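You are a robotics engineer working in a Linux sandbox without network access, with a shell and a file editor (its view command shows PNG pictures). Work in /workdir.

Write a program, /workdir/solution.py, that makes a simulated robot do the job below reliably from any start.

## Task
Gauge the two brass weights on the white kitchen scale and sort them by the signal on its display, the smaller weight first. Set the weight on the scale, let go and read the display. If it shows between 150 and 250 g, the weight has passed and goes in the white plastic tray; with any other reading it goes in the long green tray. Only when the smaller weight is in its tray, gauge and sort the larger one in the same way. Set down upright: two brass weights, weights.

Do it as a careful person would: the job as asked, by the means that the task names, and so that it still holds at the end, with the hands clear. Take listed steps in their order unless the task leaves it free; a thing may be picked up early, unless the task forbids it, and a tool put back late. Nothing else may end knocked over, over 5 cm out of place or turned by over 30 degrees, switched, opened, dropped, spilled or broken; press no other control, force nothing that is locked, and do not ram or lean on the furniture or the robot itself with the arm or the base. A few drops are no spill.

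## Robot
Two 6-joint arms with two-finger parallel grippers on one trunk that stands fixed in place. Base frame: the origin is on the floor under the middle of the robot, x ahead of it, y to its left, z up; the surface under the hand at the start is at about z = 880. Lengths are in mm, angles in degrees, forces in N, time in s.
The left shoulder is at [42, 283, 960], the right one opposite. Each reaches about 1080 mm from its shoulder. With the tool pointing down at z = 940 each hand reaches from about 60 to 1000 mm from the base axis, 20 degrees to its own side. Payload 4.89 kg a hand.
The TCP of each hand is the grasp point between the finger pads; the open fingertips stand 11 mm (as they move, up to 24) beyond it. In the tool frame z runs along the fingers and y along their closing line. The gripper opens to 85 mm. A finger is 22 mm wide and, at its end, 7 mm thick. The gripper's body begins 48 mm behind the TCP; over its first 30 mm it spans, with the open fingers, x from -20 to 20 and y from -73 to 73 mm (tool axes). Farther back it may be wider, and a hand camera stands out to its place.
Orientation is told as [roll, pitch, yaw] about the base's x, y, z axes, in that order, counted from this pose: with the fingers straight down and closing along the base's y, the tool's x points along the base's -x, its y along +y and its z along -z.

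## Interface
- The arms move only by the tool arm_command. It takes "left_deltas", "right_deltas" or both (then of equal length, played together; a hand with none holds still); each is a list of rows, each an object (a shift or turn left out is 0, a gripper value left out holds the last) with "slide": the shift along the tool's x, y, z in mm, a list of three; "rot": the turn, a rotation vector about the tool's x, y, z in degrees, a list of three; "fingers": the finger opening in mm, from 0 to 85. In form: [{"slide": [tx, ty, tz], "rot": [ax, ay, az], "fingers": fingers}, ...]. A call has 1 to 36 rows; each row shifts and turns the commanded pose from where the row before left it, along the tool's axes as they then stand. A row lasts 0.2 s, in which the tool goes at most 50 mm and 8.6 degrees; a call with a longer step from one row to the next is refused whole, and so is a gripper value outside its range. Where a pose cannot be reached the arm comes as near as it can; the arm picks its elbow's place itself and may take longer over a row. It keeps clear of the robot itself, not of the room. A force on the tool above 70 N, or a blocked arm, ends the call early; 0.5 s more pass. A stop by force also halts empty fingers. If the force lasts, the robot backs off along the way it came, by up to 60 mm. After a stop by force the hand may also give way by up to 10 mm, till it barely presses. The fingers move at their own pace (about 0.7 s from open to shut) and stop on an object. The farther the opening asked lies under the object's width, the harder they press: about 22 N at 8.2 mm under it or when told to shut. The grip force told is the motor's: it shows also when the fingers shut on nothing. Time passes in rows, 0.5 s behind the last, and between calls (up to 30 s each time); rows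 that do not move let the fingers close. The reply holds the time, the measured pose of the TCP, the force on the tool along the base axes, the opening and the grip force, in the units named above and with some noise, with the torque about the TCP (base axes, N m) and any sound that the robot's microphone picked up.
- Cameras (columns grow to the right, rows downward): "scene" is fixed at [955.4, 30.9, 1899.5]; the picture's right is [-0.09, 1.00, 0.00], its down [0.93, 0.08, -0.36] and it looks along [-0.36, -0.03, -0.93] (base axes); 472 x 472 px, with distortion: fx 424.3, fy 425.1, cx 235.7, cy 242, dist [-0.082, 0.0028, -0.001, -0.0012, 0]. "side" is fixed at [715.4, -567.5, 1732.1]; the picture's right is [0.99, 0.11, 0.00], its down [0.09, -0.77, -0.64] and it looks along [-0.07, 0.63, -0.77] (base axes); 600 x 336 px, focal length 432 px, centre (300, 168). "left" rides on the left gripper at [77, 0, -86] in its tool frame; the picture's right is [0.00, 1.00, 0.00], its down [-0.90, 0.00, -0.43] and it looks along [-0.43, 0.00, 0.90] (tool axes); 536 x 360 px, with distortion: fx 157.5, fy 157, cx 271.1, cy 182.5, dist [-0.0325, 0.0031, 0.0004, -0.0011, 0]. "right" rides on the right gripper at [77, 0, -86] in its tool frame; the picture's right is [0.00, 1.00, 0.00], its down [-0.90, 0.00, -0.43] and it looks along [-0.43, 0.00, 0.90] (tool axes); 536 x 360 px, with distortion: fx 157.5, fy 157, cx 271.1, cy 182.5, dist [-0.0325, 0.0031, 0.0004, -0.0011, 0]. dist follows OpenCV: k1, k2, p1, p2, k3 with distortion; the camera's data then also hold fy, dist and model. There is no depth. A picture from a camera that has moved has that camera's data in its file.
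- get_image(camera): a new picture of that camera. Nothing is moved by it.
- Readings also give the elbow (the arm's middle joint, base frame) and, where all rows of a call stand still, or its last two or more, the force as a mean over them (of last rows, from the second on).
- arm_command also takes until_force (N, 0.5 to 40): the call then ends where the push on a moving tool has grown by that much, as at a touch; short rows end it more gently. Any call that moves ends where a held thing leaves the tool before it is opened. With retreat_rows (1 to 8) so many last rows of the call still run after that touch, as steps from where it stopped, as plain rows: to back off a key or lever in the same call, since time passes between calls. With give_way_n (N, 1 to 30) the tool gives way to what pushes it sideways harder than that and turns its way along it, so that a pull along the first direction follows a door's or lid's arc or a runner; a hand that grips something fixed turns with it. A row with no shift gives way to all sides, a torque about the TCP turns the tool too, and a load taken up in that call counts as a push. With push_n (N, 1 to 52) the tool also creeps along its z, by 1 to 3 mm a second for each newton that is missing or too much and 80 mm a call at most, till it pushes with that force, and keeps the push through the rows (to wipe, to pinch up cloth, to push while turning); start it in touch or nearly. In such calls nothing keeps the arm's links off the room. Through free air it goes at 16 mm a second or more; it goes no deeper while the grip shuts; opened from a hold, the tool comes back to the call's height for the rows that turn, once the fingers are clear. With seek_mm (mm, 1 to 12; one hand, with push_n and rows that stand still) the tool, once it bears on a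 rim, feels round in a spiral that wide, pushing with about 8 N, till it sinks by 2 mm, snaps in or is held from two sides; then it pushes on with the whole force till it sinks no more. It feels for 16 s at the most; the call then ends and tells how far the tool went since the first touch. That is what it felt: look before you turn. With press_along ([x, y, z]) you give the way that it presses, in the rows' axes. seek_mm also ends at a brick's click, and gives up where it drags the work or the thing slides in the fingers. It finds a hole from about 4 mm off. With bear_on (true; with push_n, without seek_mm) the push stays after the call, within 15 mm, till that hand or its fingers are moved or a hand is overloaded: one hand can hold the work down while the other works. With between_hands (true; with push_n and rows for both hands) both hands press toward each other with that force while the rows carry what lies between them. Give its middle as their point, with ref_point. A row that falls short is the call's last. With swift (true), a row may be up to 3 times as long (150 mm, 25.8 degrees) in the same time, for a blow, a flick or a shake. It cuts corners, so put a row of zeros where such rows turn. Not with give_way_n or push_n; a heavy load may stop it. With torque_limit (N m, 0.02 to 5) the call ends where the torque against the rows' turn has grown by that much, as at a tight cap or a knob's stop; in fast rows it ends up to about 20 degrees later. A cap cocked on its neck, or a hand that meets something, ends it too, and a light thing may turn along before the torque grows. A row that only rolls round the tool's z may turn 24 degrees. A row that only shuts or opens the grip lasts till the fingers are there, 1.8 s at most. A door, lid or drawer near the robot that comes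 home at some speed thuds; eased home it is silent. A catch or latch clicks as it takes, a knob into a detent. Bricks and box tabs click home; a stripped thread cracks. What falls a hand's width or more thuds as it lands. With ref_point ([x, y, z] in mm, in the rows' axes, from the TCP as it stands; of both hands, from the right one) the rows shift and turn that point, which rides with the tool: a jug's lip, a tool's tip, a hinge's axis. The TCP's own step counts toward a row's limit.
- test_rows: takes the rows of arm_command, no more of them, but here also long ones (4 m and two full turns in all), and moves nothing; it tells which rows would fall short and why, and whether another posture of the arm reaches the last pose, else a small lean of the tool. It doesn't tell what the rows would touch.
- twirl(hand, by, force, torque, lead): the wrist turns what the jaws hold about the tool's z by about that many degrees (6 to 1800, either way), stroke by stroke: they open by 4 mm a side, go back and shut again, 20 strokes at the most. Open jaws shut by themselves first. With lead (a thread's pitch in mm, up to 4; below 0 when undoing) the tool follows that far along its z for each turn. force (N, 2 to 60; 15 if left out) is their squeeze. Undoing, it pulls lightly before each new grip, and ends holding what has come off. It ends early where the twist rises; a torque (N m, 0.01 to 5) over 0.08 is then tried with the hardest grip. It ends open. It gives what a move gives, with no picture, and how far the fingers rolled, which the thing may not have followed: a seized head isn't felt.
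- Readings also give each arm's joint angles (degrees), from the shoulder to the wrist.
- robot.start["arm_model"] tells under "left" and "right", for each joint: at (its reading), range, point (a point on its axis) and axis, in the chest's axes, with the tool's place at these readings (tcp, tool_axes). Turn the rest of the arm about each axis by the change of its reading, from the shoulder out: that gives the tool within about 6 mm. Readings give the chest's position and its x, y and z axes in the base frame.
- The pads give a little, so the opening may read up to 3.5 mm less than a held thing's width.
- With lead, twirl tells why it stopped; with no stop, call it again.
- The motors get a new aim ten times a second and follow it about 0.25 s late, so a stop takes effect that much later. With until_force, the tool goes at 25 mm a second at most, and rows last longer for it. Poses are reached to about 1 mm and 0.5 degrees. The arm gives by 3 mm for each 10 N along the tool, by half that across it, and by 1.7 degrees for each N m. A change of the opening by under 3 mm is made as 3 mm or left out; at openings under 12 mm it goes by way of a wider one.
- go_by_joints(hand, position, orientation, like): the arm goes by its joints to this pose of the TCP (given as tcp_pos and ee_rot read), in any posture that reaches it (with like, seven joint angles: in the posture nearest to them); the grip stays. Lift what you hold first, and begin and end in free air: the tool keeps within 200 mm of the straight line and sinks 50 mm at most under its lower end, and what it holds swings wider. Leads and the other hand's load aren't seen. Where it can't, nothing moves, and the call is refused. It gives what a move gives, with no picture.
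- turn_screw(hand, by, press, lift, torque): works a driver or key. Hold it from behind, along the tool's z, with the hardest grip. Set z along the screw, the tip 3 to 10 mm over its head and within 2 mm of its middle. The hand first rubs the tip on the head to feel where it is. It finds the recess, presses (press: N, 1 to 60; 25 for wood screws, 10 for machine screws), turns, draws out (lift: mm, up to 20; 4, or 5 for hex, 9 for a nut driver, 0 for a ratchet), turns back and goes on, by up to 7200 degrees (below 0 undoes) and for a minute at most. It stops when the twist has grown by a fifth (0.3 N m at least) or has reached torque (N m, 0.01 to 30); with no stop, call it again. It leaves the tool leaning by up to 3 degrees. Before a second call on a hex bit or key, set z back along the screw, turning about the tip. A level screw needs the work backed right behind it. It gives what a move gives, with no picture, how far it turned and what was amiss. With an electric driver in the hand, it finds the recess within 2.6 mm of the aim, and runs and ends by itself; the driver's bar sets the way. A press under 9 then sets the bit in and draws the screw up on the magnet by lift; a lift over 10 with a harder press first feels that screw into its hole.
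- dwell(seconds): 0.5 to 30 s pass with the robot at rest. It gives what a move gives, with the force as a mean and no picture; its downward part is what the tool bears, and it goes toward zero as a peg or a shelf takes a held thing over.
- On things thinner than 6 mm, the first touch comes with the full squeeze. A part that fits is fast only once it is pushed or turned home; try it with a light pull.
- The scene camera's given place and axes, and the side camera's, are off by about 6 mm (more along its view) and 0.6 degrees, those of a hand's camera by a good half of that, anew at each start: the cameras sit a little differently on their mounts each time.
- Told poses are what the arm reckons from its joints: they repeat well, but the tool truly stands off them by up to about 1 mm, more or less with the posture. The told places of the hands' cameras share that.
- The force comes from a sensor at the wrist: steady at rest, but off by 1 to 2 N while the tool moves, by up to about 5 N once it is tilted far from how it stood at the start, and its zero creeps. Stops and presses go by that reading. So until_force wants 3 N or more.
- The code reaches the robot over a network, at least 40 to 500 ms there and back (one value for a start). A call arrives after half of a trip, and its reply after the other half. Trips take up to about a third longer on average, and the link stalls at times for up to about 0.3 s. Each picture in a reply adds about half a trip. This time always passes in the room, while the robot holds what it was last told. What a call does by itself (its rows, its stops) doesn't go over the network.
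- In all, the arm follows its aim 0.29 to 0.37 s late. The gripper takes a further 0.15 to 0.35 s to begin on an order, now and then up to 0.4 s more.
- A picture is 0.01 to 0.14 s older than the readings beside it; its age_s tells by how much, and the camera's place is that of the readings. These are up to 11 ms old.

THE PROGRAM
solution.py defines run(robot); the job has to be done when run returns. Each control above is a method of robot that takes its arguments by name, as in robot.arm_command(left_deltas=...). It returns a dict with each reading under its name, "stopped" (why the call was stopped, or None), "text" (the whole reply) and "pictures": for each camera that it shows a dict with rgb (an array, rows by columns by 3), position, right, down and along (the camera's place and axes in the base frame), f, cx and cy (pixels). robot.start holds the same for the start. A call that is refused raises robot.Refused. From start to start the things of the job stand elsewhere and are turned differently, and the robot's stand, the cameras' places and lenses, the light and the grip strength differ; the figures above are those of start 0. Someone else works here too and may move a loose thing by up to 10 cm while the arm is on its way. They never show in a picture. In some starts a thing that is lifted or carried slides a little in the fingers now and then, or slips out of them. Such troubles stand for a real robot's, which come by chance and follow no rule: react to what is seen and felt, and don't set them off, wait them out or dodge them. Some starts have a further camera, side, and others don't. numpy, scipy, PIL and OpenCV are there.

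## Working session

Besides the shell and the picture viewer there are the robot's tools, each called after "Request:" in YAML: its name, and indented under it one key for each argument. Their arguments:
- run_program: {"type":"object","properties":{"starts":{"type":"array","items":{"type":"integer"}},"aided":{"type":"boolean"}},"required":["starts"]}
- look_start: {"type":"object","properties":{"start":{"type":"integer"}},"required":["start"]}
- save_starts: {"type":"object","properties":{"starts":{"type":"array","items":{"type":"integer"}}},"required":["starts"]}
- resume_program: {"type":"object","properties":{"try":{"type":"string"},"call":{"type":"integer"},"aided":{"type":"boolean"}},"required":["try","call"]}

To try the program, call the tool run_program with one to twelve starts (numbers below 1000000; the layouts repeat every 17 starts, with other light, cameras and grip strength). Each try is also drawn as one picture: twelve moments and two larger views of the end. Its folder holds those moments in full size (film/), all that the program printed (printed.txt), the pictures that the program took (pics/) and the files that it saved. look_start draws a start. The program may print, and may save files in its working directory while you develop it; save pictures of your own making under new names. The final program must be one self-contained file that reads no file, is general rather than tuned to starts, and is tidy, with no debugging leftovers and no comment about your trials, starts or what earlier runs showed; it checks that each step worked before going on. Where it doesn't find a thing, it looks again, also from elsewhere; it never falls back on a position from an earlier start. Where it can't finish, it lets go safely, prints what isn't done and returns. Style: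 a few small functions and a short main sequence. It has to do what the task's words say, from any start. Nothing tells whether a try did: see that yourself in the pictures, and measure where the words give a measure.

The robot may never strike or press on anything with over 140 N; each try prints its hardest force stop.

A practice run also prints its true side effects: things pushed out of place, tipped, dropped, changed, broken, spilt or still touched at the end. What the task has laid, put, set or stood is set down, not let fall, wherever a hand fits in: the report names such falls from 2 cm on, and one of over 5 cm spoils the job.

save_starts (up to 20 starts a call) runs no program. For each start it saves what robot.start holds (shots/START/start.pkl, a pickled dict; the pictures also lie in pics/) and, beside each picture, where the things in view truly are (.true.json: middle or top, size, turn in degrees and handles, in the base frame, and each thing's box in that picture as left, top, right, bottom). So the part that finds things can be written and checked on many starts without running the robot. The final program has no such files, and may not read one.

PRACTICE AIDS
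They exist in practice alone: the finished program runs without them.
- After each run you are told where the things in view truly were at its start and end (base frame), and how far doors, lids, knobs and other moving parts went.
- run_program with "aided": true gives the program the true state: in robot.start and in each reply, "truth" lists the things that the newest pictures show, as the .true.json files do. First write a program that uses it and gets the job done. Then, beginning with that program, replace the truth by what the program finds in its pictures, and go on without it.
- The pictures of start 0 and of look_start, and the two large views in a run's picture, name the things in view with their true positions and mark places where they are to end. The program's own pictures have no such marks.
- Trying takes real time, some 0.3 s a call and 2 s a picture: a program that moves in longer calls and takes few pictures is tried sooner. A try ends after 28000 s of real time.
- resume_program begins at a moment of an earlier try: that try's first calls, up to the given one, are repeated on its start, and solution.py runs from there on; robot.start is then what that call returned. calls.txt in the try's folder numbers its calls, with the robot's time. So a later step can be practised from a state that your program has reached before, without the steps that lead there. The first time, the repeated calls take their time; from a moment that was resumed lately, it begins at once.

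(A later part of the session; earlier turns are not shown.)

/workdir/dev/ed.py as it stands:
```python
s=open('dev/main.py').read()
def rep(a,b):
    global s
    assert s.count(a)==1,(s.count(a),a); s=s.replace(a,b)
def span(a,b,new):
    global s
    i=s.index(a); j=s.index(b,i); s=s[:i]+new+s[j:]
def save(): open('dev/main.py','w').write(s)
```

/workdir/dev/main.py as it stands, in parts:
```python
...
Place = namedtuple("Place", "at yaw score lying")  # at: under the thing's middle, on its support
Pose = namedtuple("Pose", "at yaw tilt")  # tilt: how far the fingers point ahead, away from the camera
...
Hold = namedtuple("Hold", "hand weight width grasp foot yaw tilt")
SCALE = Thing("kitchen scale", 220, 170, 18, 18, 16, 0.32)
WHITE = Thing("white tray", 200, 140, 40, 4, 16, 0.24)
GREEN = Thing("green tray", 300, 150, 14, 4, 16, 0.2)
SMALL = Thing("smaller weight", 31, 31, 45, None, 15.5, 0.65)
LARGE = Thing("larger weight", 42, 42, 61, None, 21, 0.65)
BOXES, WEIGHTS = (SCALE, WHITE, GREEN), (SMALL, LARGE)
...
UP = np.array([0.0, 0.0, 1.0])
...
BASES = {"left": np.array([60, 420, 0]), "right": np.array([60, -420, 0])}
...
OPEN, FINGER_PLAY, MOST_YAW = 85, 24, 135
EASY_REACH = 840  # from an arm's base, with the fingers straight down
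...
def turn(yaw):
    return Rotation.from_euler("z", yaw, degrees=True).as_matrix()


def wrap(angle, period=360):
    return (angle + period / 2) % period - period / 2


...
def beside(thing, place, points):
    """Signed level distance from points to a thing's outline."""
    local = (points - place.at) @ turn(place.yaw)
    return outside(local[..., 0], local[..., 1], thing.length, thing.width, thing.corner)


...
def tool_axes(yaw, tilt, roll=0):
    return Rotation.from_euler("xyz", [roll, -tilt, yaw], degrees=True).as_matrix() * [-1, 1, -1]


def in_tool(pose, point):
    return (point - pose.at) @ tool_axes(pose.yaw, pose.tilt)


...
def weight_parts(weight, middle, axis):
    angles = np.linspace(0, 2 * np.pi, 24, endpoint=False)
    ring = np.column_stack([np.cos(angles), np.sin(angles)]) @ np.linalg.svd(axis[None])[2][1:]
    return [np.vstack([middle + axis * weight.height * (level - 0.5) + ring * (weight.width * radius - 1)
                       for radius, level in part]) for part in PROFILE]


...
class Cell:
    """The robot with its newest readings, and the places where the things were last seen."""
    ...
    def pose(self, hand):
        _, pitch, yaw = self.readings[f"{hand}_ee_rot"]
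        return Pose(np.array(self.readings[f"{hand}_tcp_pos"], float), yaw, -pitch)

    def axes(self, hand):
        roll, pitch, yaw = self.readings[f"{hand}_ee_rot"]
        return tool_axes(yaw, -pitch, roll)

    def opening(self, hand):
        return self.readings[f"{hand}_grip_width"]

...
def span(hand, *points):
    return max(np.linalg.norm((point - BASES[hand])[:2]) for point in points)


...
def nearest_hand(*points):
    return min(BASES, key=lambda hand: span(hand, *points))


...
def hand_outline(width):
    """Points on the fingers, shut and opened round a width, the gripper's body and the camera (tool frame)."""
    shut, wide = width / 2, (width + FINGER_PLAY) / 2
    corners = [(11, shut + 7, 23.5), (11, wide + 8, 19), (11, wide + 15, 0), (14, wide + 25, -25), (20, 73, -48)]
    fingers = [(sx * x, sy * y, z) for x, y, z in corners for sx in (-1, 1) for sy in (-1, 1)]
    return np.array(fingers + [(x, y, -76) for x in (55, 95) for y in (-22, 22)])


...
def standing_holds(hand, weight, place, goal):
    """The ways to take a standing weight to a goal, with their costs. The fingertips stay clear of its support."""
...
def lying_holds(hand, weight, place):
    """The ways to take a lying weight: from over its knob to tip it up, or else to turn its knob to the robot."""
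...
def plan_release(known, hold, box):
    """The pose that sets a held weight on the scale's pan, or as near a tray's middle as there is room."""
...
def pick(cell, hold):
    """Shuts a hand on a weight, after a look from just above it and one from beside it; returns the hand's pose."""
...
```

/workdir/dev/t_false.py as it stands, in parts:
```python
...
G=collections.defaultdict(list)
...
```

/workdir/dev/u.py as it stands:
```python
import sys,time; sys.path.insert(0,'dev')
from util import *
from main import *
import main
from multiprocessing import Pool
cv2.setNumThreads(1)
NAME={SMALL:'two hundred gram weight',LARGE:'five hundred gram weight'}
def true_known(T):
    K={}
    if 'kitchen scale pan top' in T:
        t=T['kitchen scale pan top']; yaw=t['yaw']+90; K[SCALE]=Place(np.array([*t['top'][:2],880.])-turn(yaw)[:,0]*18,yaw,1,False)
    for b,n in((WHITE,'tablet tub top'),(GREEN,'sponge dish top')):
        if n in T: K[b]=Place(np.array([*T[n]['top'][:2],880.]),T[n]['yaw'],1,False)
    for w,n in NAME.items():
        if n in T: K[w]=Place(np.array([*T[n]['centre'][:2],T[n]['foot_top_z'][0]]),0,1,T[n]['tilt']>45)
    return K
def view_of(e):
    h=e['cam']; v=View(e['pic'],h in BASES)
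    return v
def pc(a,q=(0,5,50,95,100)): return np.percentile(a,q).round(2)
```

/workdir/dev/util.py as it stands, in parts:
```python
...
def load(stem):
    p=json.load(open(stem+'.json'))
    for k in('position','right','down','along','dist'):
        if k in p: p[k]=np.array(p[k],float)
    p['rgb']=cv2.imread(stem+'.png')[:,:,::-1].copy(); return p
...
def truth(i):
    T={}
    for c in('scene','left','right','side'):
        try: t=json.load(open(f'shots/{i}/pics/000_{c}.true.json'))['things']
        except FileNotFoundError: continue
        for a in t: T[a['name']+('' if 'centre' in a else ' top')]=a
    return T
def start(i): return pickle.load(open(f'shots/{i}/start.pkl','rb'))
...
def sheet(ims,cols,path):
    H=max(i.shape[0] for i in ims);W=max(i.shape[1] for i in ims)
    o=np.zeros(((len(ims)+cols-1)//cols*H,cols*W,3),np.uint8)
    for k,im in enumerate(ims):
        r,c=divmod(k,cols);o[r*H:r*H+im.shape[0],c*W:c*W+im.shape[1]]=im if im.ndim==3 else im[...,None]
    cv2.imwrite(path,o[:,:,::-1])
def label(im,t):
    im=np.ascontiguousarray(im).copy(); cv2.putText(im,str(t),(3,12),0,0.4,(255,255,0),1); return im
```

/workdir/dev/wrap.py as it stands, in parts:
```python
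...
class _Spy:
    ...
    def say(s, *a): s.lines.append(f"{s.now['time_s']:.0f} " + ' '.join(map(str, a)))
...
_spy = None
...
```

View /workdir/runs/023_start109/film.png

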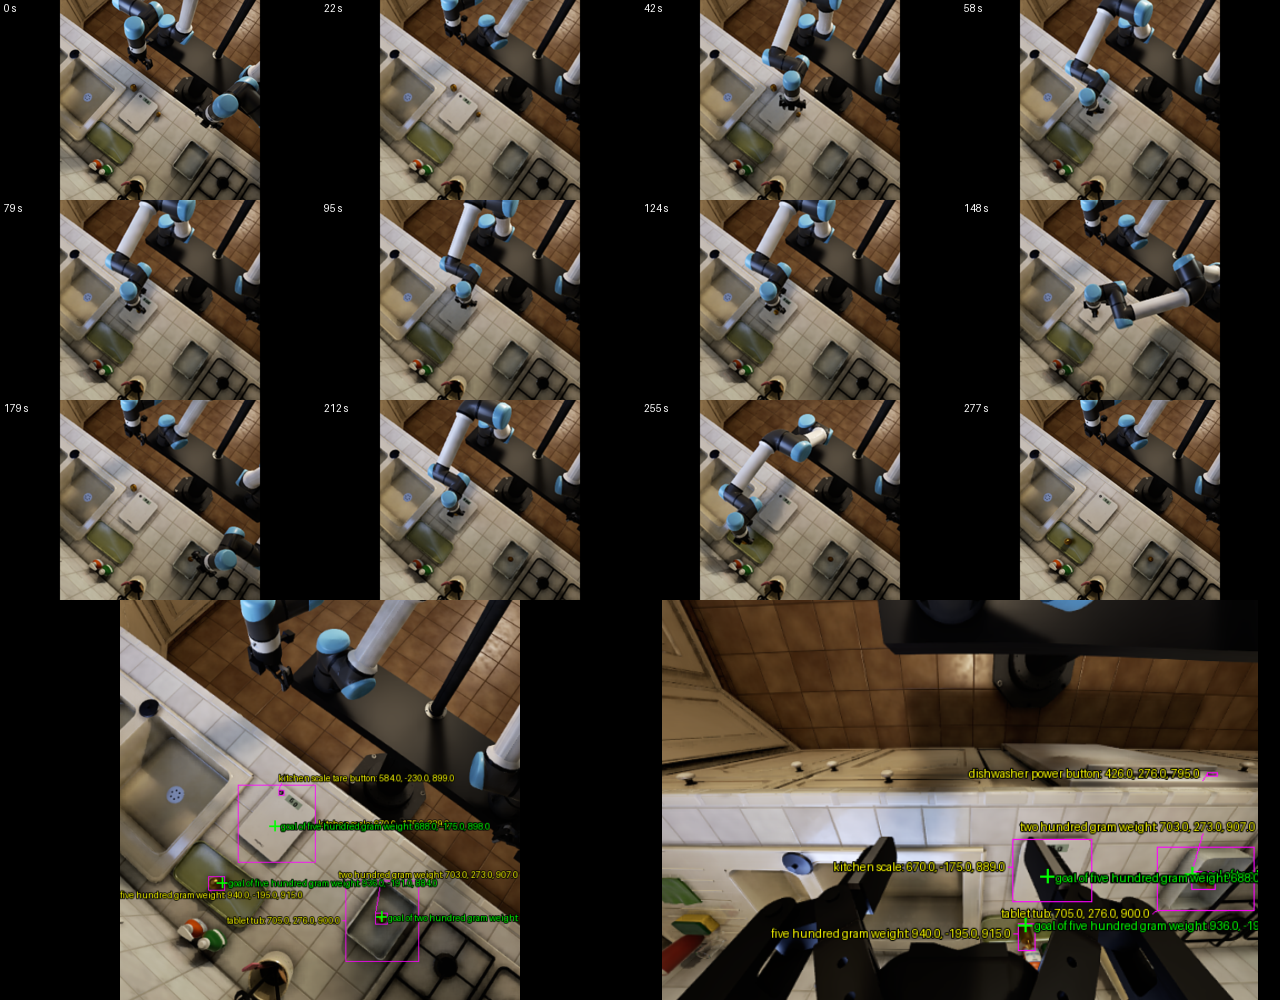

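```bash
cd /workdir && ls runs/023_start109 runs/023_start109/pics | head -80; head -20 runs/023_start109/calls.txt | cut -c1-200
```

```text
runs/023_start109:
calls.txt
film
film.png
pics
printed.txt
solution.py

runs/023_start109/pics:
000_left.json
000_left.png
000_right.json
000_right.png
000_scene.json
000_scene.png
000_side.json
000_side.png
003_scene.json
003_scene.png
006_right.json
006_right.png
008_right.json
008_right.png
012_left.json
012_left.png
014_left.json
014_left.png
018_right.json
018_right.png
021_right.json
021_right.png
023_right.json
023_right.png
026_right.json
026_right.png
031_right.json
031_right.png
035_right.json
035_right.png
040_right.json
040_right.png
052_right.json
052_right.png
054_right.json
054_right.png
058_right.json
058_right.png
062_right.json
062_right.png
064_right.json
064_right.png
069_right.json
069_right.png
072_right.json
072_right.png
076_right.json
076_right.png
090_right.json
090_right.png
092_right.json
092_right.png
096_right.json
096_right.png
100_right.json
100_right.png
106_left.json
106_left.png
108_left.json
108_left.png
113_left.json
113_left.png
115_left.json
115_left.png
120_left.json
120_left.png
131_left.json
131_left.png
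134_left.json
134_left.png
137_right.json
1 2.1 s arm_command
2 3.8 s arm_command
3 3.9 s get_image
4 17.0 s arm_command
5 17.1 s get_image
6 18.5 s arm_command
7 18.6 s get_image
8 22.2 s arm_command
9 24.7 s arm_command
10 24.8 s get_image
11 26.2 s arm_command
12 26.3 s get_image
13 29.3 s arm_command
14 33.6 s arm_command
15 33.7 s get_image
16 36.0 s arm_command
17 36.1 s get_image
18 40.2 s arm_command
19 40.3 s get_image
20 41.7 s arm_command
```

View /workdir/runs/024_start112/film.png

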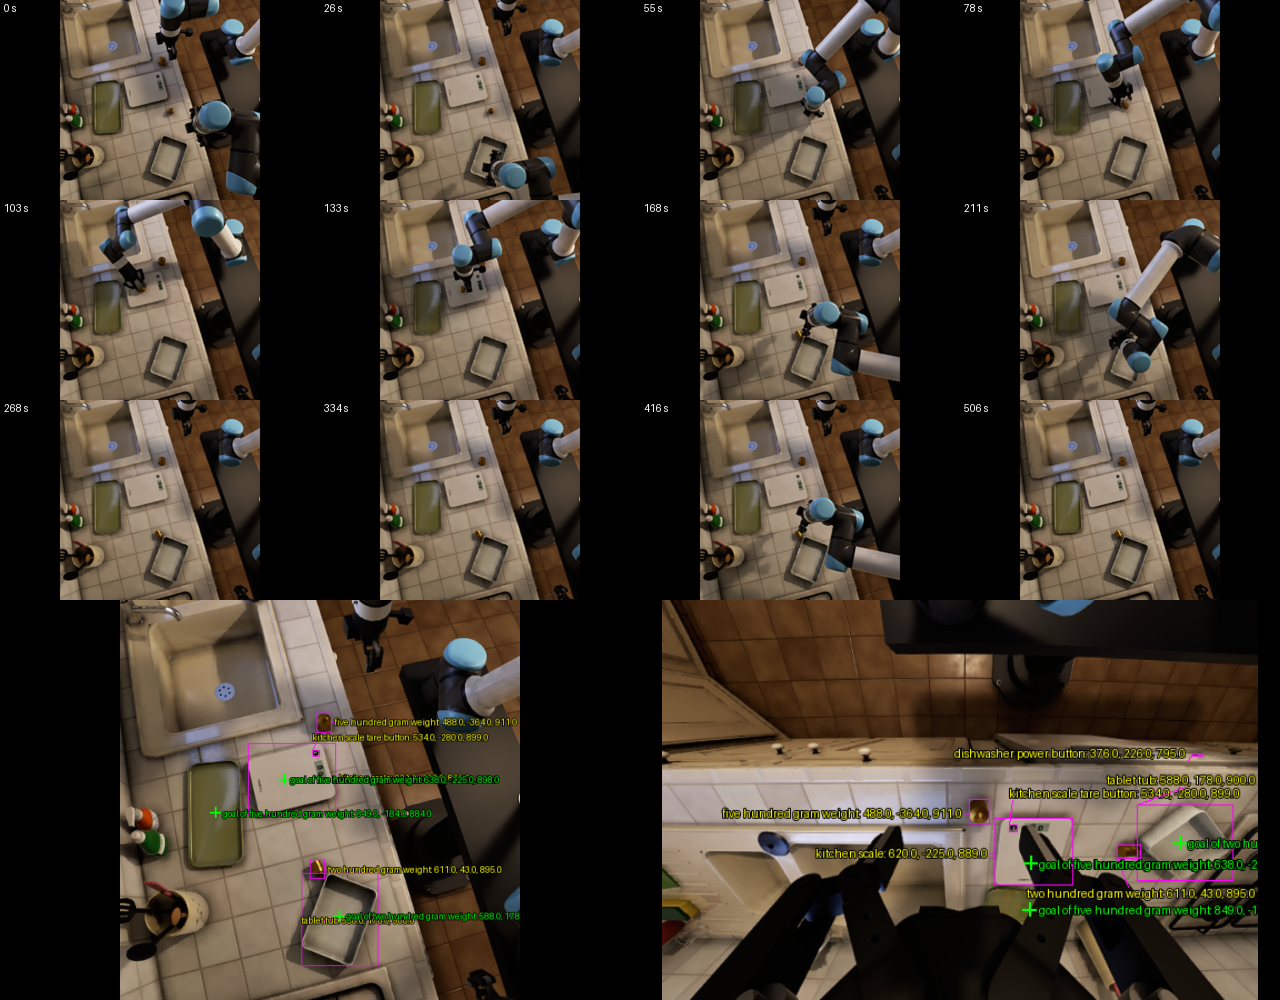

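```bash
cd /workdir && ls runs/024_start112/pics | grep png | tr '\n' ' '; echo; cat runs/024_start112/pics/$(ls runs/024_start112/pics | grep json | tail -1); awk '{printf "%s:%s:%s ",$1,$2,substr($4,1,3)}' runs/024_start112/calls.txt
```

```text
000_left.png 000_right.png 000_scene.png 000_side.png 003_scene.png 006_right.png 008_right.png 012_left.png 014_left.png 020_right.png 022_right.png 026_right.png 028_right.png 033_right.png 036_right.png 045_right.png 047_right.png 052_right.png 055_right.png 061_right.png 075_right.png 077_right.png 081_right.png 085_right.png 089_right.png 091_right.png 096_right.png 098_right.png 110_left.png 112_left.png 119_right.png 128_left.png 130_left.png 136_right.png 139_right.png 146_left.png 148_left.png 154_right.png 157_right.png 163_left.png 165_left.png 172_right.png 175_right.png 181_left.png 183_left.png 190_right.png 193_right.png 200_left.png 202_left.png 209_right.png 212_right.png 219_left.png 221_left.png 226_right.png 230_right.png 236_left.png 238_left.png 244_right.png 251_left.png 254_left.png 260_right.png 264_right.png 269_left.png 271_left.png 278_right.png 281_right.png 286_left.png 288_left.png 294_right.png 297_right.png 
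{"position": [577.2, 151.9, 945.8], "right": [0.9665, 0.2565, -0.0001], "down": [0.1443, -0.5435, 0.8269], "along": [0.212, -0.7992, -0.5623], "f": 157.5, "cx": 271.1, "cy": 182.5, "fy": 157.0, "dist": [-0.0325, 0.0031, 0.0004, -0.0011, 0], "model": "radial", "age_s": 0.033}1:2.5:arm 2:4.3:arm 3:4.7:get 4:14.2:arm 5:14.6:get 6:16.4:arm 7:16.7:get 8:20.3:arm 9:23.0:arm 10:23.3:get 11:25.2:arm 12:25.6:get 13:28.6:arm 14:29.8:arm 15:33.6:arm 16:34.1:get 17:36.0:arm 18:36.3:get 19:40.2:arm 20:41.4:arm 21:41.8:get 22:43.6:arm 23:44.0:get 24:48.0:arm 25:49.5:arm 26:50.9:arm 27:51.3:get 28:54.8:arm 29:55.2:get 30:57.7:arm 31:59.9:arm 32:61.7:dwe 33:63.0:arm 34:65.0:arm 35:66.5:arm 36:66.8:get 37:68.6:arm 38:69.0:get 39:73.0:arm 40:76.4:arm 41:77.8:arm 42:78.2:get 43:81.7:arm 44:82.0:get 45:84.8:arm 46:87.0:arm 47:91.1:arm 48:91.5:get 49:96.5:arm 50:98.4:dwe 51:103.0:arm 52:104.2:arm 53:106.3:dwe 54:108.8:arm 55:110.2:arm 56:111.9:arm 57:115.9:arm 58:116.3:get 59:118.2:arm 60:118.5:get 61:122.0:arm 62:123.2:arm 63:123.7:get 64:126.7:arm 65:127.9:arm 66:129.1:arm 67:129.5:get 68:132.6:arm 69:134.4:arm 70:134.8:get 71:136.6:arm 72:136.9:get 73:140.5:arm 74:142.0:arm 75:143.2:arm 76:143.6:get 77:147.0:arm 78:147.4:get 79:149.7:arm 80:151.8:arm 81:155.4:arm 82:157.3:dwe 83:158.5:arm 84:160.6:arm 85:164.0:arm 86:168.0:arm 87:168.4:get 88:171.2:arm 89:171.5:get 90:176.6:arm 91:177.8:arm 92:179.5:arm 93:183.1:arm 94:184.6:arm 95:185.0:get 96:186.4:arm 97:189.3:arm 98:190.8:arm 99:192.7:arm 100:196.3:arm 101:199.6:arm 102:199.9:get 103:201.8:arm 104:202.1:get 105:206.1:arm 106:208.0:arm 107:211.4:arm 108:212.8:arm 109:213.2:get 110:214.6:arm 111:217.6:arm 112:218.0:get 113:219.9:arm 114:221.8:arm 115:225.2:arm 116:228.5:arm 117:229.7:arm 118:230.1:get 119:231.9:arm 120:232.3:get 121:236.8:arm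 122:238.5:arm 123:241.9:arm 124:243.4:arm 125:243.7:get 126:245.1:arm 127:248.5:arm 128:248.9:get 129:250.8:arm 130:252.6:arm 131:256.1:arm 132:259.3:arm 133:259.6:get 134:262.4:arm 135:262.9:get 136:268.0:arm 137:270.0:arm 138:273.5:arm 139:274.8:arm 140:276.2:arm 141:276.6:get 142:278.0:arm 143:281.1:arm 144:281.4:get 145:283.2:arm 146:284.8:arm 147:288.3:arm 148:291.6:arm 149:292.0:get 150:294.7:arm 151:295.2:get 152:300.3:arm 153:301.9:arm 154:305.4:arm 155:306.7:arm 156:308.1:arm 157:308.5:get 158:309.9:arm 159:312.9:arm 160:313.3:get 161:315.1:arm 162:316.8:arm 163:320.2:arm 164:321.4:arm 165:324.6:arm 166:325.0:get 167:326.8:arm 168:327.2:get 169:331.4:arm 170:332.6:arm 171:334.4:arm 172:337.9:arm 173:339.3:arm 174:339.7:get 175:341.1:arm 176:344.4:arm 177:344.8:get 178:346.6:arm 179:348.3:arm 180:351.7:arm 181:352.9:arm 182:356.1:arm 183:356.5:get 184:358.3:arm 185:358.7:get 186:362.9:arm 187:364.7:arm 188:368.2:arm 189:369.7:arm 190:370.0:get 191:371.4:arm 192:374.4:arm 193:374.9:get 194:376.7:arm 195:378.5:arm 196:382.0:arm 197:383.2:arm 198:386.5:arm 199:386.9:get 200:389.6:arm 201:390.0:get 202:394.2:arm 203:396.0:arm 204:399.7:arm 205:401.1:arm 206:401.5:get 207:405.0:arm 208:406.6:arm 209:408.5:arm 210:412.1:arm 211:416.3:arm 212:416.6:get 213:418.1:arm 214:420.6:arm 215:421.0:get 216:426.1:arm 217:428.0:arm 218:431.5:arm 219:432.7:arm 220:434.1:arm 221:434.5:get 222:436.0:arm 223:439.0:arm 224:439.4:get 225:441.2:arm 226:443.0:arm 227:446.4:arm 228:449.7:arm 229:450.1:get 230:451.9:arm 231:452.3:get 232:456.4:arm 233:457.7:arm 234:459.3:arm 235:462.7:arm 236:464.1:arm 237:464.5:get 238:465.9:arm 239:469.2:arm 240:469.6:get 241:471.4:arm 242:473.3:arm 243:476.7:arm 244:480.0:arm 245:480.3:get 246:482.2:arm 247:482.5:get 248:486.7:arm 249:488.4:arm 250:491.9:arm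 251:493.4:arm 252:493.8:get 253:495.2:arm 254:498.3:arm 255:498.7:get 256:500.5:arm 257:502.4:arm 258:505.9:arm 
```

```bash
cd /workdir && python3 - <<'E'
import sys; sys.path.insert(0,'dev')
from util import *
d='runs/024_start112/pics/'
ks=['110_left','112_left','119_right','136_right','139_right','226_right']
sheet([label(load(d+k)['rgb'],k) for k in ks],2,'dev/m1.png')
E
```

```text
(no output)
```

View /workdir/dev/m1.png

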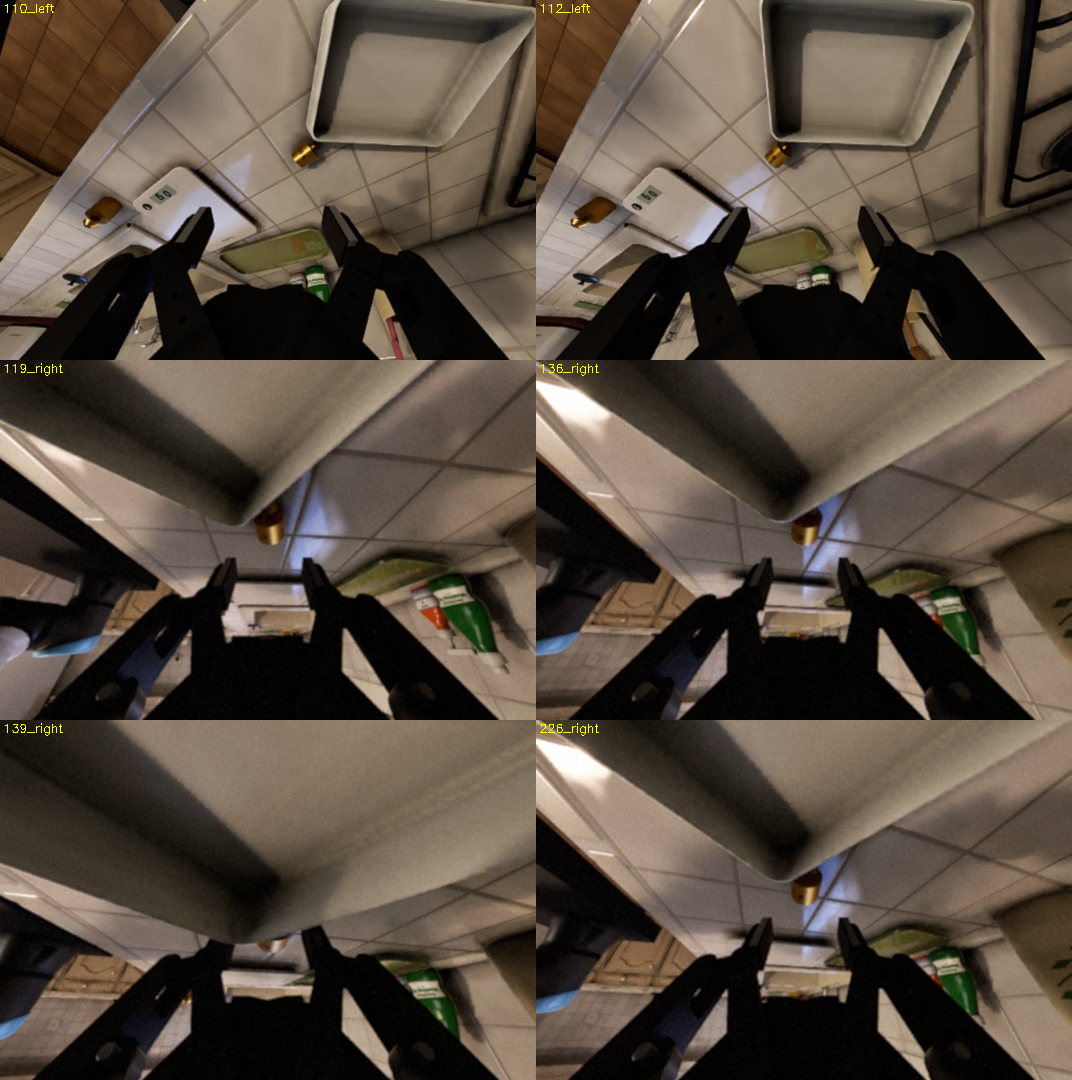

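```bash
cd /workdir && cp dev/main.py dev/main_v3.py && python3 - <<'E'
import sys; sys.path.insert(0,'dev')
import ed
ed.span("def hand_outline(width):","def standing_holds(",'''def hand_outline(width):
    """Points in the fingers as they shut on a width, on the gripper and camera, and on its sight line (tool frame)."""
    shut, wide = width / 2, (width + FINGER_PLAY) / 2
    corners = [(11, shut + 7, 23.5), (11, wide + 8, 19), (11, wide + 15, 0), (14, wide + 25, -25), (20, 73, -48)]
    fingers = [(sx * x, sy * y, z) for x, outer, z in np.vstack(np.linspace(corners[:-1], corners[1:], 3))
               for y in np.linspace(shut, outer, 4) for sx in (-1, 0, 1) for sy in (-1, 1)]
    camera = list(product((55, 75, 95), (-22, 0, 22), [-76]))
    return np.vstack([fingers, camera, np.linspace((15, 0, -4), (77, 0, -86), 15)])


def merit(known, hold, pose, level):
    """How good a pose is for handling a weight at this level: clear of other things, and within reach."""
    points, gap = pose.at + hand_outline(hold.width) @ tool_axes(pose.yaw, pose.tilt).T, 15
    for thing, place in known.items():
        top = place.at[2] + thing.height
        if thing is not hold.weight and top > level + 2:
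            aside = beside(thing, place, points)
            aside = np.abs(aside + 4) - 4 if thing in (WHITE, GREEN) else aside
            gap = min(gap, np.maximum(aside, 3 * (points[:, 2] - top)).min())
    wrist = pose.at - 260 * tool_axes(pose.yaw, pose.tilt)[:, 2]
    strain = 0.3 * max(span(hold.hand, wrist) - EASY_REACH, 0) + 3 * max(abs(pose.yaw) - MOST_YAW, 0)
    return min(gap, 4 * gap - 15) - strain


''')
ed.span("def lying_holds(","def plan_release(",'''def lying_holds(hand, weight, place):
    """The ways to take a lying weight: from over its knob to tip it up, or else to turn its knob to the robot."""
    axis, radius = turn(place.yaw)[:, 0], weight.width / 2
    for swing, tilt, twist, shift in product((0, 90, 180, 270), (0, 30), (0, -15, 15), (0, -6, 6)):
        yaw, width = wrap(place.yaw + 180 + swing + twist), weight.height if swing % 180 else weight.width
        body = place.at - axis * 0.08 * weight.height * (swing % 180 == 0)
        grasp = Pose(body + turn(yaw) @ [shift + np.tan(np.radians(tilt)) * (radius - 30), 0, 30], yaw, tilt)
        cost = 0.25 * abs(twist) + 0.5 * abs(shift)
        if (swing, tilt, twist) == (0, 30, 0):
            foot = in_tool(grasp, place.at + UP * radius - axis * weight.height / 2)
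            yield Hold(hand, weight, width, grasp, foot, np.copysign(60, BASES[hand][1]), -55), cost
        else:
            yield Hold(hand, weight, width, grasp, in_tool(grasp, place.at), wrap(swing), tilt), cost + 7


def alike(pose, other):
    return np.linalg.norm(pose.at - other.at) < 20 and np.hypot(pose.yaw - other.yaw, pose.tilt - other.tilt) < 25


def plan_hold(known, weight, box, missed):
    """The best way to take a weight to a box; grasps like those that missed count for less."""
    place, hand = known[weight], nearest_hand(known[weight].at, known[box].at)
    holds = lying_holds(hand, weight, place) if place.lying else standing_holds(hand, weight, place, known[box].at)
    options = []
    for hold, cost in holds:
        cost += 10 * sum(alike(hold.grasp, grasp) for grasp in missed)
        options.append((merit(known, hold, hold.grasp, place.at[2]) - cost, hold))
    return max(options, key=itemgetter(0))[1]


''')
ed.rep("""    hold = plan_hold(cell.known, nearest_hand(cell.known[weight].at, cell.known[box].at), weight, box)
    origin = pick(cell, hold)
""","""    hold = plan_hold(cell.known, weight, box, cell.missed)
    cell.missed.append(hold.grasp)
    origin = pick(cell, hold)
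    cell.missed.clear()
""")
ed.rep('''    """The robot with its newest readings, and the places where the things were last seen."""''','''    """The robot with its newest readings, the places where the things were last seen, and the grasps that missed."""''')
ed.rep("self.robot, self.readings, self.known = robot, robot.start, {}","self.robot, self.readings, self.known, self.missed = robot, robot.start, {}, []")
ed.rep("from itertools import product\n","from functools import cache\nfrom itertools import product\n")
ed.rep("def hand_outline(width):","@cache\ndef hand_outline(width):")
ed.save()
E
awk 'length>120{print FILENAME": "FNR": "length}' dev/main.py
cat > dev/t_plan.py <<'E'
import sys; sys.path.insert(0,'dev')
from u import *
import main_v3 as old
def gap(known,hold,pose,level):
    pts=pose.at+hand_outline(hold.width)[:-15]@tool_axes(pose.yaw,pose.tilt).T; g=15
    for th,p in known.items():
        top=p.at[2]+th.height
        if th!=hold.weight and top>level+2:
            a=beside(th,p,pts); a=np.abs(a+4)-4 if th in(WHITE,GREEN) else a
            g=min(g,np.maximum(a,3*(pts[:,2]-top)).min())
    return g
# ordinary plans: same as before?
for i in range(17):
    K=true_known(truth(i)); Ko={getattr(old,n):K[getattr(main,n)] for n in('SCALE','WHITE','GREEN','SMALL','LARGE')}
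    s=f'{i}'
    for n in('SMALL','LARGE'):
        w=getattr(main,n); h=plan_hold(K,w,SCALE,[]); o=old.plan_hold(Ko,h.hand,getattr(old,n),old.SCALE)
        s+=f' | {h.hand} yaw {h.grasp.yaw:.0f}/{o.grasp.yaw:.0f} z {h.grasp.at[2]:.0f}/{o.grasp.at[2]:.0f} gap {gap(K,h,h.grasp,880):.0f}'
        K2=dict(K); K2[w]=Place(K[SCALE].at+[18,0,18],0,1,False); Ko2=dict(Ko); Ko2[getattr(old,n)]=K2[w]
        for bn in('WHITE','GREEN'):
            b=getattr(main,bn); h=plan_hold(K2,w,b,[]); r=plan_release(K2,h,b); ro=old.plan_release(Ko2,h._replace(weight=getattr(old,n)),getattr(old,bn))
            s+=f' {bn[0]} d{np.linalg.norm(r.at-ro.at):.0f},{r.yaw-ro.yaw:.0f} g{gap(K2,h,r,884):.0f}'
    print(s)
# lying against walls
rng=np.random.default_rng(0); import collections; G=collections.defaultdict(list)
for n in range(300):
    K=true_known(truth(n%17)); w=WEIGHTS[n%2]; kind=['out','in','green','scale'][n//2%4]; b={'out':WHITE,'in':WHITE,'green':GREEN,'scale':SCALE}[kind]
    if kind=='green': w=LARGE
    if kind in('in','out'): w=SMALL
    yaw=rng.uniform(-180,180); z=884 if kind in('in','green') else 880
    for _ in range(5000):
        at=K[b].at+[*rng.uniform(-160,160,2),z-880]
        P=np.vstack(weight_parts(w,at+UP*w.width/2,turn(yaw)[:,0])); d=beside(b,K[b],P)
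        c=(-d.max()-6) if kind in('in','green') else d.min()+(3 if kind=='out' else 0)
        if 0<c<3 and all(beside(o,K[o],P).min()>0 for o in K if o not in(b,w)): break
    K[w]=Place(at,yaw,1,True); h=plan_hold(K,w,SCALE,[]); G[kind].append(gap(K,h,h.grasp,z))
for k,v in G.items(): print(k,len(v),pc(v,(0,10,25,50,75,100)))
E
time python3 dev/t_plan.py
```

```text
0 | right yaw 44/44 z 910/910 gap 15 W d0,0 g15 G d0,0 g15 | right yaw 21/21 z 910/910 gap 15 W d0,0 g15 G d0,0 g15
1 | right yaw 49/49 z 910/910 gap 15 W d0,0 g15 G d0,0 g15 | right yaw 26/26 z 910/910 gap 15 W d0,0 g15 G d0,0 g15
2 | left yaw -5/-5 z 910/910 gap 15 W d0,0 g15 G d0,0 g15 | left yaw -45/-45 z 910/910 gap 15 W d0,0 g15 G d0,0 g15
3 | left yaw -13/-13 z 910/910 gap 15 W d0,0 g15 G d0,0 g15 | left yaw -48/-48 z 910/910 gap 15 W d0,0 g15 G d0,0 g15
4 | right yaw 37/37 z 910/910 gap 15 W d0,0 g15 G d0,0 g15 | right yaw -0/-0 z 910/910 gap 15 W d0,0 g15 G d0,0 g15
5 | left yaw -28/-28 z 910/910 gap 15 W d0,0 g15 G d0,0 g15 | right yaw 15/15 z 910/910 gap 15 W d0,0 g15 G d0,0 g15
6 | right yaw 66/66 z 910/910 gap 15 W d0,0 g15 G d0,0 g15 | right yaw 36/36 z 910/910 gap 15 W d0,0 g15 G d0,0 g15
7 | right yaw 84/84 z 910/910 gap 15 W d0,0 g15 G d0,0 g15 | right yaw 43/43 z 910/910 gap 15 W d0,0 g15 G d0,0 g15
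8 | right yaw 44/44 z 910/910 gap 15 W d0,0 g15 G d0,0 g15 | right yaw 17/17 z 910/910 gap 15 W d0,0 g15 G d0,0 g15
9 | right yaw 18/28 z 910/910 gap 15 W d0,0 g15 G d0,0 g15 | right yaw 20/20 z 910/910 gap 15 W d0,0 g15 G d0,0 g15
10 | right yaw 38/38 z 910/910 gap 15 W d0,0 g15 G d0,0 g15 | right yaw 7/7 z 910/910 gap 15 W d0,0 g15 G d0,0 g15
11 | right yaw 56/56 z 910/910 gap 15 W d0,0 g15 G d0,0 g15 | right yaw 17/17 z 910/910 gap 15 W d0,0 g15 G d0,0 g15
12 | right yaw 38/38 z 910/910 gap 15 W d0,0 g15 G d0,0 g15 | right yaw 6/6 z 910/910 gap 15 W d0,0 g15 G d0,0 g15
13 | left yaw -17/-17 z 910/910 gap 15 W d0,0 g15 G d0,0 g15 | right yaw 20/20 z 910/910 gap 15 W d0,0 g15 G d0,0 g15
14 | right yaw 47/47 z 910/910 gap 15 W d0,0 g15 G d0,0 g15 | right yaw 6/6 z 910/910 gap 15 W d0,0 g15 G d0,0 g15
15 | right yaw 38/38 z 910/910 gap 15 W d0,0 g15 G d0,0 g15 | right yaw 2/2 z 910/910 gap 15 W d0,0 g15 G d0,0 g15
16 | right yaw 43/43 z 910/910 gap 15 W d0,0 g15 G d0,0 g15 | right yaw 7/7 z 910/910 gap 15 W d0,0 g15 G d0,0 g15
out 76 [-5.18  0.47  4.42  7.97 11.16 15.  ]
in 76 [-4.   -3.9  -3.45  2.49  6.52 15.  ]
green 74 [-3.92 -1.89  4.97 12.04 15.   15.  ]
scale 74 [-0.65  4.62  7.6  11.59 14.73 15.  ]
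real	0m19.915s
user	0m19.935s
sys	0m0.076s
```

```bash
cd /workdir && cat dev/main.py dev/wrap.py > solution.py && python3 -c "import solution"
cat > dev/top3.py <<'E'

# ---- test: drop the weight at random points of the way ----
_run0, _cmd0, _ph0 = _run, Cell.command, plan_hold
def plan_hold(known, weight, box, missed):
    h = _ph0(known, weight, box, missed); p = known[weight]
    _spy.say('  plan', h.hand, 'lying' if p.lying else 'standing', 'yaw', round(h.grasp.yaw), 'tilt', round(h.grasp.tilt), '->', round(h.tilt), 'width', h.width, 'merit', round(merit(known, h, h.grasp, p.at[2]), 1), 'missed', len(missed))
    return h
def _run(robot):
    import sys
    rng = np.random.default_rng(int(abs(np.float64(robot.start['pictures']['scene']['rgb']).sum())) % 99991); left = {SMALL: 2, LARGE: 2}
    def command(cell, hand, rows, **guard):
        f = sys._getframe(1); names = []
        while f: names.append(f.f_code.co_name); f = f.f_back
        if 'carry' in names and 'bring' in names and cell.holds(hand) and len(rows) >= 5:
            w = SMALL if cell.opening(hand) < 36 else LARGE
            way = np.array(rows[0]['slide']) @ cell.axes(hand).T; end = cell.pose(hand).at + way * len(rows)
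            to_tray = beside(SCALE, cell.known[SCALE], end) > 0
            if np.hypot(*way[:2]) > 12 and left[w] and rng.random() < (0.9 if to_tray else 0.25):
                left[w] -= 1; k = int(len(rows) * (rng.uniform(0.45, 1) if to_tray else rng.uniform(0, 1)))
                rows = [dict(r) for r in rows[:k + 4]]; rows[k]['fingers'] = 85
                robot.say('DROP', w.name, (cell.pose(hand).at + way * k).round().tolist()); _cmd0(cell, hand, rows); return False
        return _cmd0(cell, hand, rows, **guard)
    Cell.command = command
    _run0(robot)
E
```

```text
(no output)
```

Request:
resume_program:
  try: "024_start112"
  call: 86
  aided: true

```text
start 112: the program ran to its end; ended at 506 s after 171 calls; force stops 0; side effects: none; picture: runs/025_start112/film.png
truly, at the start (base frame, mm): two hundred gram weight middle [514.0, -65.0, 903.0], turned 79.0 degrees; kitchen scale pan top [638.0, -225.0, 898.0], turned -90.0 degrees; tablet tub top [590.0, 170.0, 884.0], turned -124.0 degrees; five hundred gram weight middle [488.0, -364.0, 911.0], turned 83.0 degrees; sponge dish top [849.0, -184.0, 884.0], turned 81.0 degrees; kitchen scale tare button middle [534.0, -280.0, 899.0], slid to -0.0 (shut 0.0, open 2.0); kitchen scale middle [620.0, -225.0, 889.0], turned -90.0 degrees; tablet tub middle [590.0, 170.0, 900.0], turned -124.0 degrees; dishwasher power button middle [376.0, 226.0, 795.0], slid to -0.0 (shut 0.0, open 3.0)
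truly, at the end (base frame, mm): two hundred gram weight middle [585.0, 169.0, 907.0], turned -54.0 degrees; kitchen scale pan top [638.0, -225.0, 898.0], turned -90.0 degrees; tablet tub top [587.0, 173.0, 884.0], turned -127.0 degrees; five hundred gram weight middle [855.0, -180.0, 915.0], turned 88.0 degrees; sponge dish top [849.0, -184.0, 884.0], turned 81.0 degrees; kitchen scale tare button middle [534.0, -280.0, 899.0], slid to -0.0 (shut 0.0, open 2.0); dishwasher power button middle [376.0, 226.0, 795.0], slid to -0.0 (shut 0.0, open 3.0); kitchen scale middle [620.0, -225.0, 889.0], turned -90.0 degrees; tablet tub middle [587.0, 173.0, 900.0], turned -127.0 degrees
truly, parts that move: kitchen scale tare button slides from 0 (shut) to 2 (open) mm: -0 at the start, -0 to -0 on the way, -0 at the end; dishwasher power button slides from 0 (shut) to 3 (open) mm: -0 at the start, -0 to -0 on the way, -0 at the end; soap dispenser pump slides from 0 (shut) to 13 (open) mm: -0 at the start, -0 to -0 on the way, -0 at the end; dishwasher start button slides from 0 (shut) to 3 (open) mm: -0 at the start, -0 to -0 on the way, -0 at the end
Setback: the smaller weight slipped out of the fingers.
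The smaller weight read 200 g and stands in the white tray.
The larger weight read 500 g and stands in the green tray.
```

```bash
cd /workdir && ls runs | tail -4 && grep -E 'LYING|stopped' runs/025_start112/trace.txt | cut -c1-170 | head -30; cat dev/main.py dev/wrap.py dev/top3.py > solution.py && python3 -c "import solution" && tail -25 solution.py
```

```text
024_start116
024_start117
024_start118
025_start112
218   see weight smaller weight [617.0, 27.0, 880.0] -75 0.55 LYING err [6.0, -16.0, 6.0] True
222   see weight smaller weight [614.0, 42.0, 880.0] 95 0.80 LYING err [3.0, -1.0, 6.0] True
228   see weight smaller weight [610.0, 42.0, 880.0] 105 0.78 LYING err [-1.0, -1.0, 6.0] True
241   see weight smaller weight [610.0, 43.0, 880.0] 105 0.76 LYING err [-1.0, 0.0, 6.0] True
250   see drift smaller weight [608.0, 42.0, 880.0] 105 0.83 LYING err [-3.0, -1.0, 6.0] True
254   see drift smaller weight [608.0, 43.0, 880.0] 105 0.81 LYING err [-3.0, 0.0, 6.0] True
261 arm right 14 [633.0, -132.0, 994.7] [0.0, 0.0, -14.5] F [-1.0, 0.1, 0.5] w 0.0 25.4 stopped in row 10 (right hand): the held thing left the tool; the commanded pose i
302 arm right 22 [640.7, -222.1, 928.0] [0.4, 0.2, 15.1] F [-1.0, 0.0, -1.4] w 30.5 35.5 stopped in row 21 (right hand): the force on the tool changed by as much as was a
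365 arm right 36 [585.7, 169.8, 913.7] [0.2, 0.2, 45.1] F [-0.5, 0.0, -1.0] w 30.5 35.4 stopped in row 35 (right hand): the force on the tool changed by as much as was as
391   see weight smaller weight [610.0, -467.0, 880.0] 45 0.15 LYING err [24.0, -636.0, -4.0] False
423 arm right 22 [635.7, -227.3, 926.5] [-0.1, -0.1, 15.1] F [0.6, 0.8, -2.2] w 41.6 35.8 stopped in row 22 (right hand): the force on the tool changed by as much as was 
484 arm right 27 [854.5, -179.5, 913.0] [-0.1, -0.1, 14.9] F [-0.7, 0.6, -1.9] w 41.6 35.6 stopped in row 26 (right hand): the force on the tool changed by as much as was
        pickle.dump(_spy.log, open('log.pkl', 'wb')); open('trace.txt', 'w').write('\n'.join(_spy.lines) + '\n')

# ---- test: drop the weight at random points of the way ----
_run0, _cmd0, _ph0 = _run, Cell.command, plan_hold
def plan_hold(known, weight, box, missed):
    h = _ph0(known, weight, box, missed); p = known[weight]
    _spy.say('  plan', h.hand, 'lying' if p.lying else 'standing', 'yaw', round(h.grasp.yaw), 'tilt', round(h.grasp.tilt), '->', round(h.tilt), 'width', h.width, 'merit', round(merit(known, h, h.grasp, p.at[2]), 1), 'missed', len(missed))
    return h
def _run(robot):
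    import sys
    rng = np.random.default_rng(int(abs(np.float64(robot.start['pictures']['scene']['rgb']).sum())) % 99991); left = {SMALL: 2, LARGE: 2}
    def command(cell, hand, rows, **guard):
        f = sys._getframe(1); names = []
        while f: names.append(f.f_code.co_name); f = f.f_back
        if 'carry' in names and 'bring' in names and cell.holds(hand) and len(rows) >= 5:
            w = SMALL if cell.opening(hand) < 36 else LARGE
            way = np.array(rows[0]['slide']) @ cell.axes(hand).T; end = cell.pose(hand).at + way * len(rows)
            to_tray = beside(SCALE, cell.known[SCALE], end) > 0
            if np.hypot(*way[:2]) > 12 and left[w] and rng.random() < (0.9 if to_tray else 0.25):
                left[w] -= 1; k = int(len(rows) * (rng.uniform(0.45, 1) if to_tray else rng.uniform(0, 1)))
                rows = [dict(r) for r in rows[:k + 4]]; rows[k]['fingers'] = 85
                robot.say('DROP', w.name, (cell.pose(hand).at + way * k).round().tolist()); _cmd0(cell, hand, rows); return False
        return _cmd0(cell, hand, rows, **guard)
    Cell.command = command
    _run0(robot)
```

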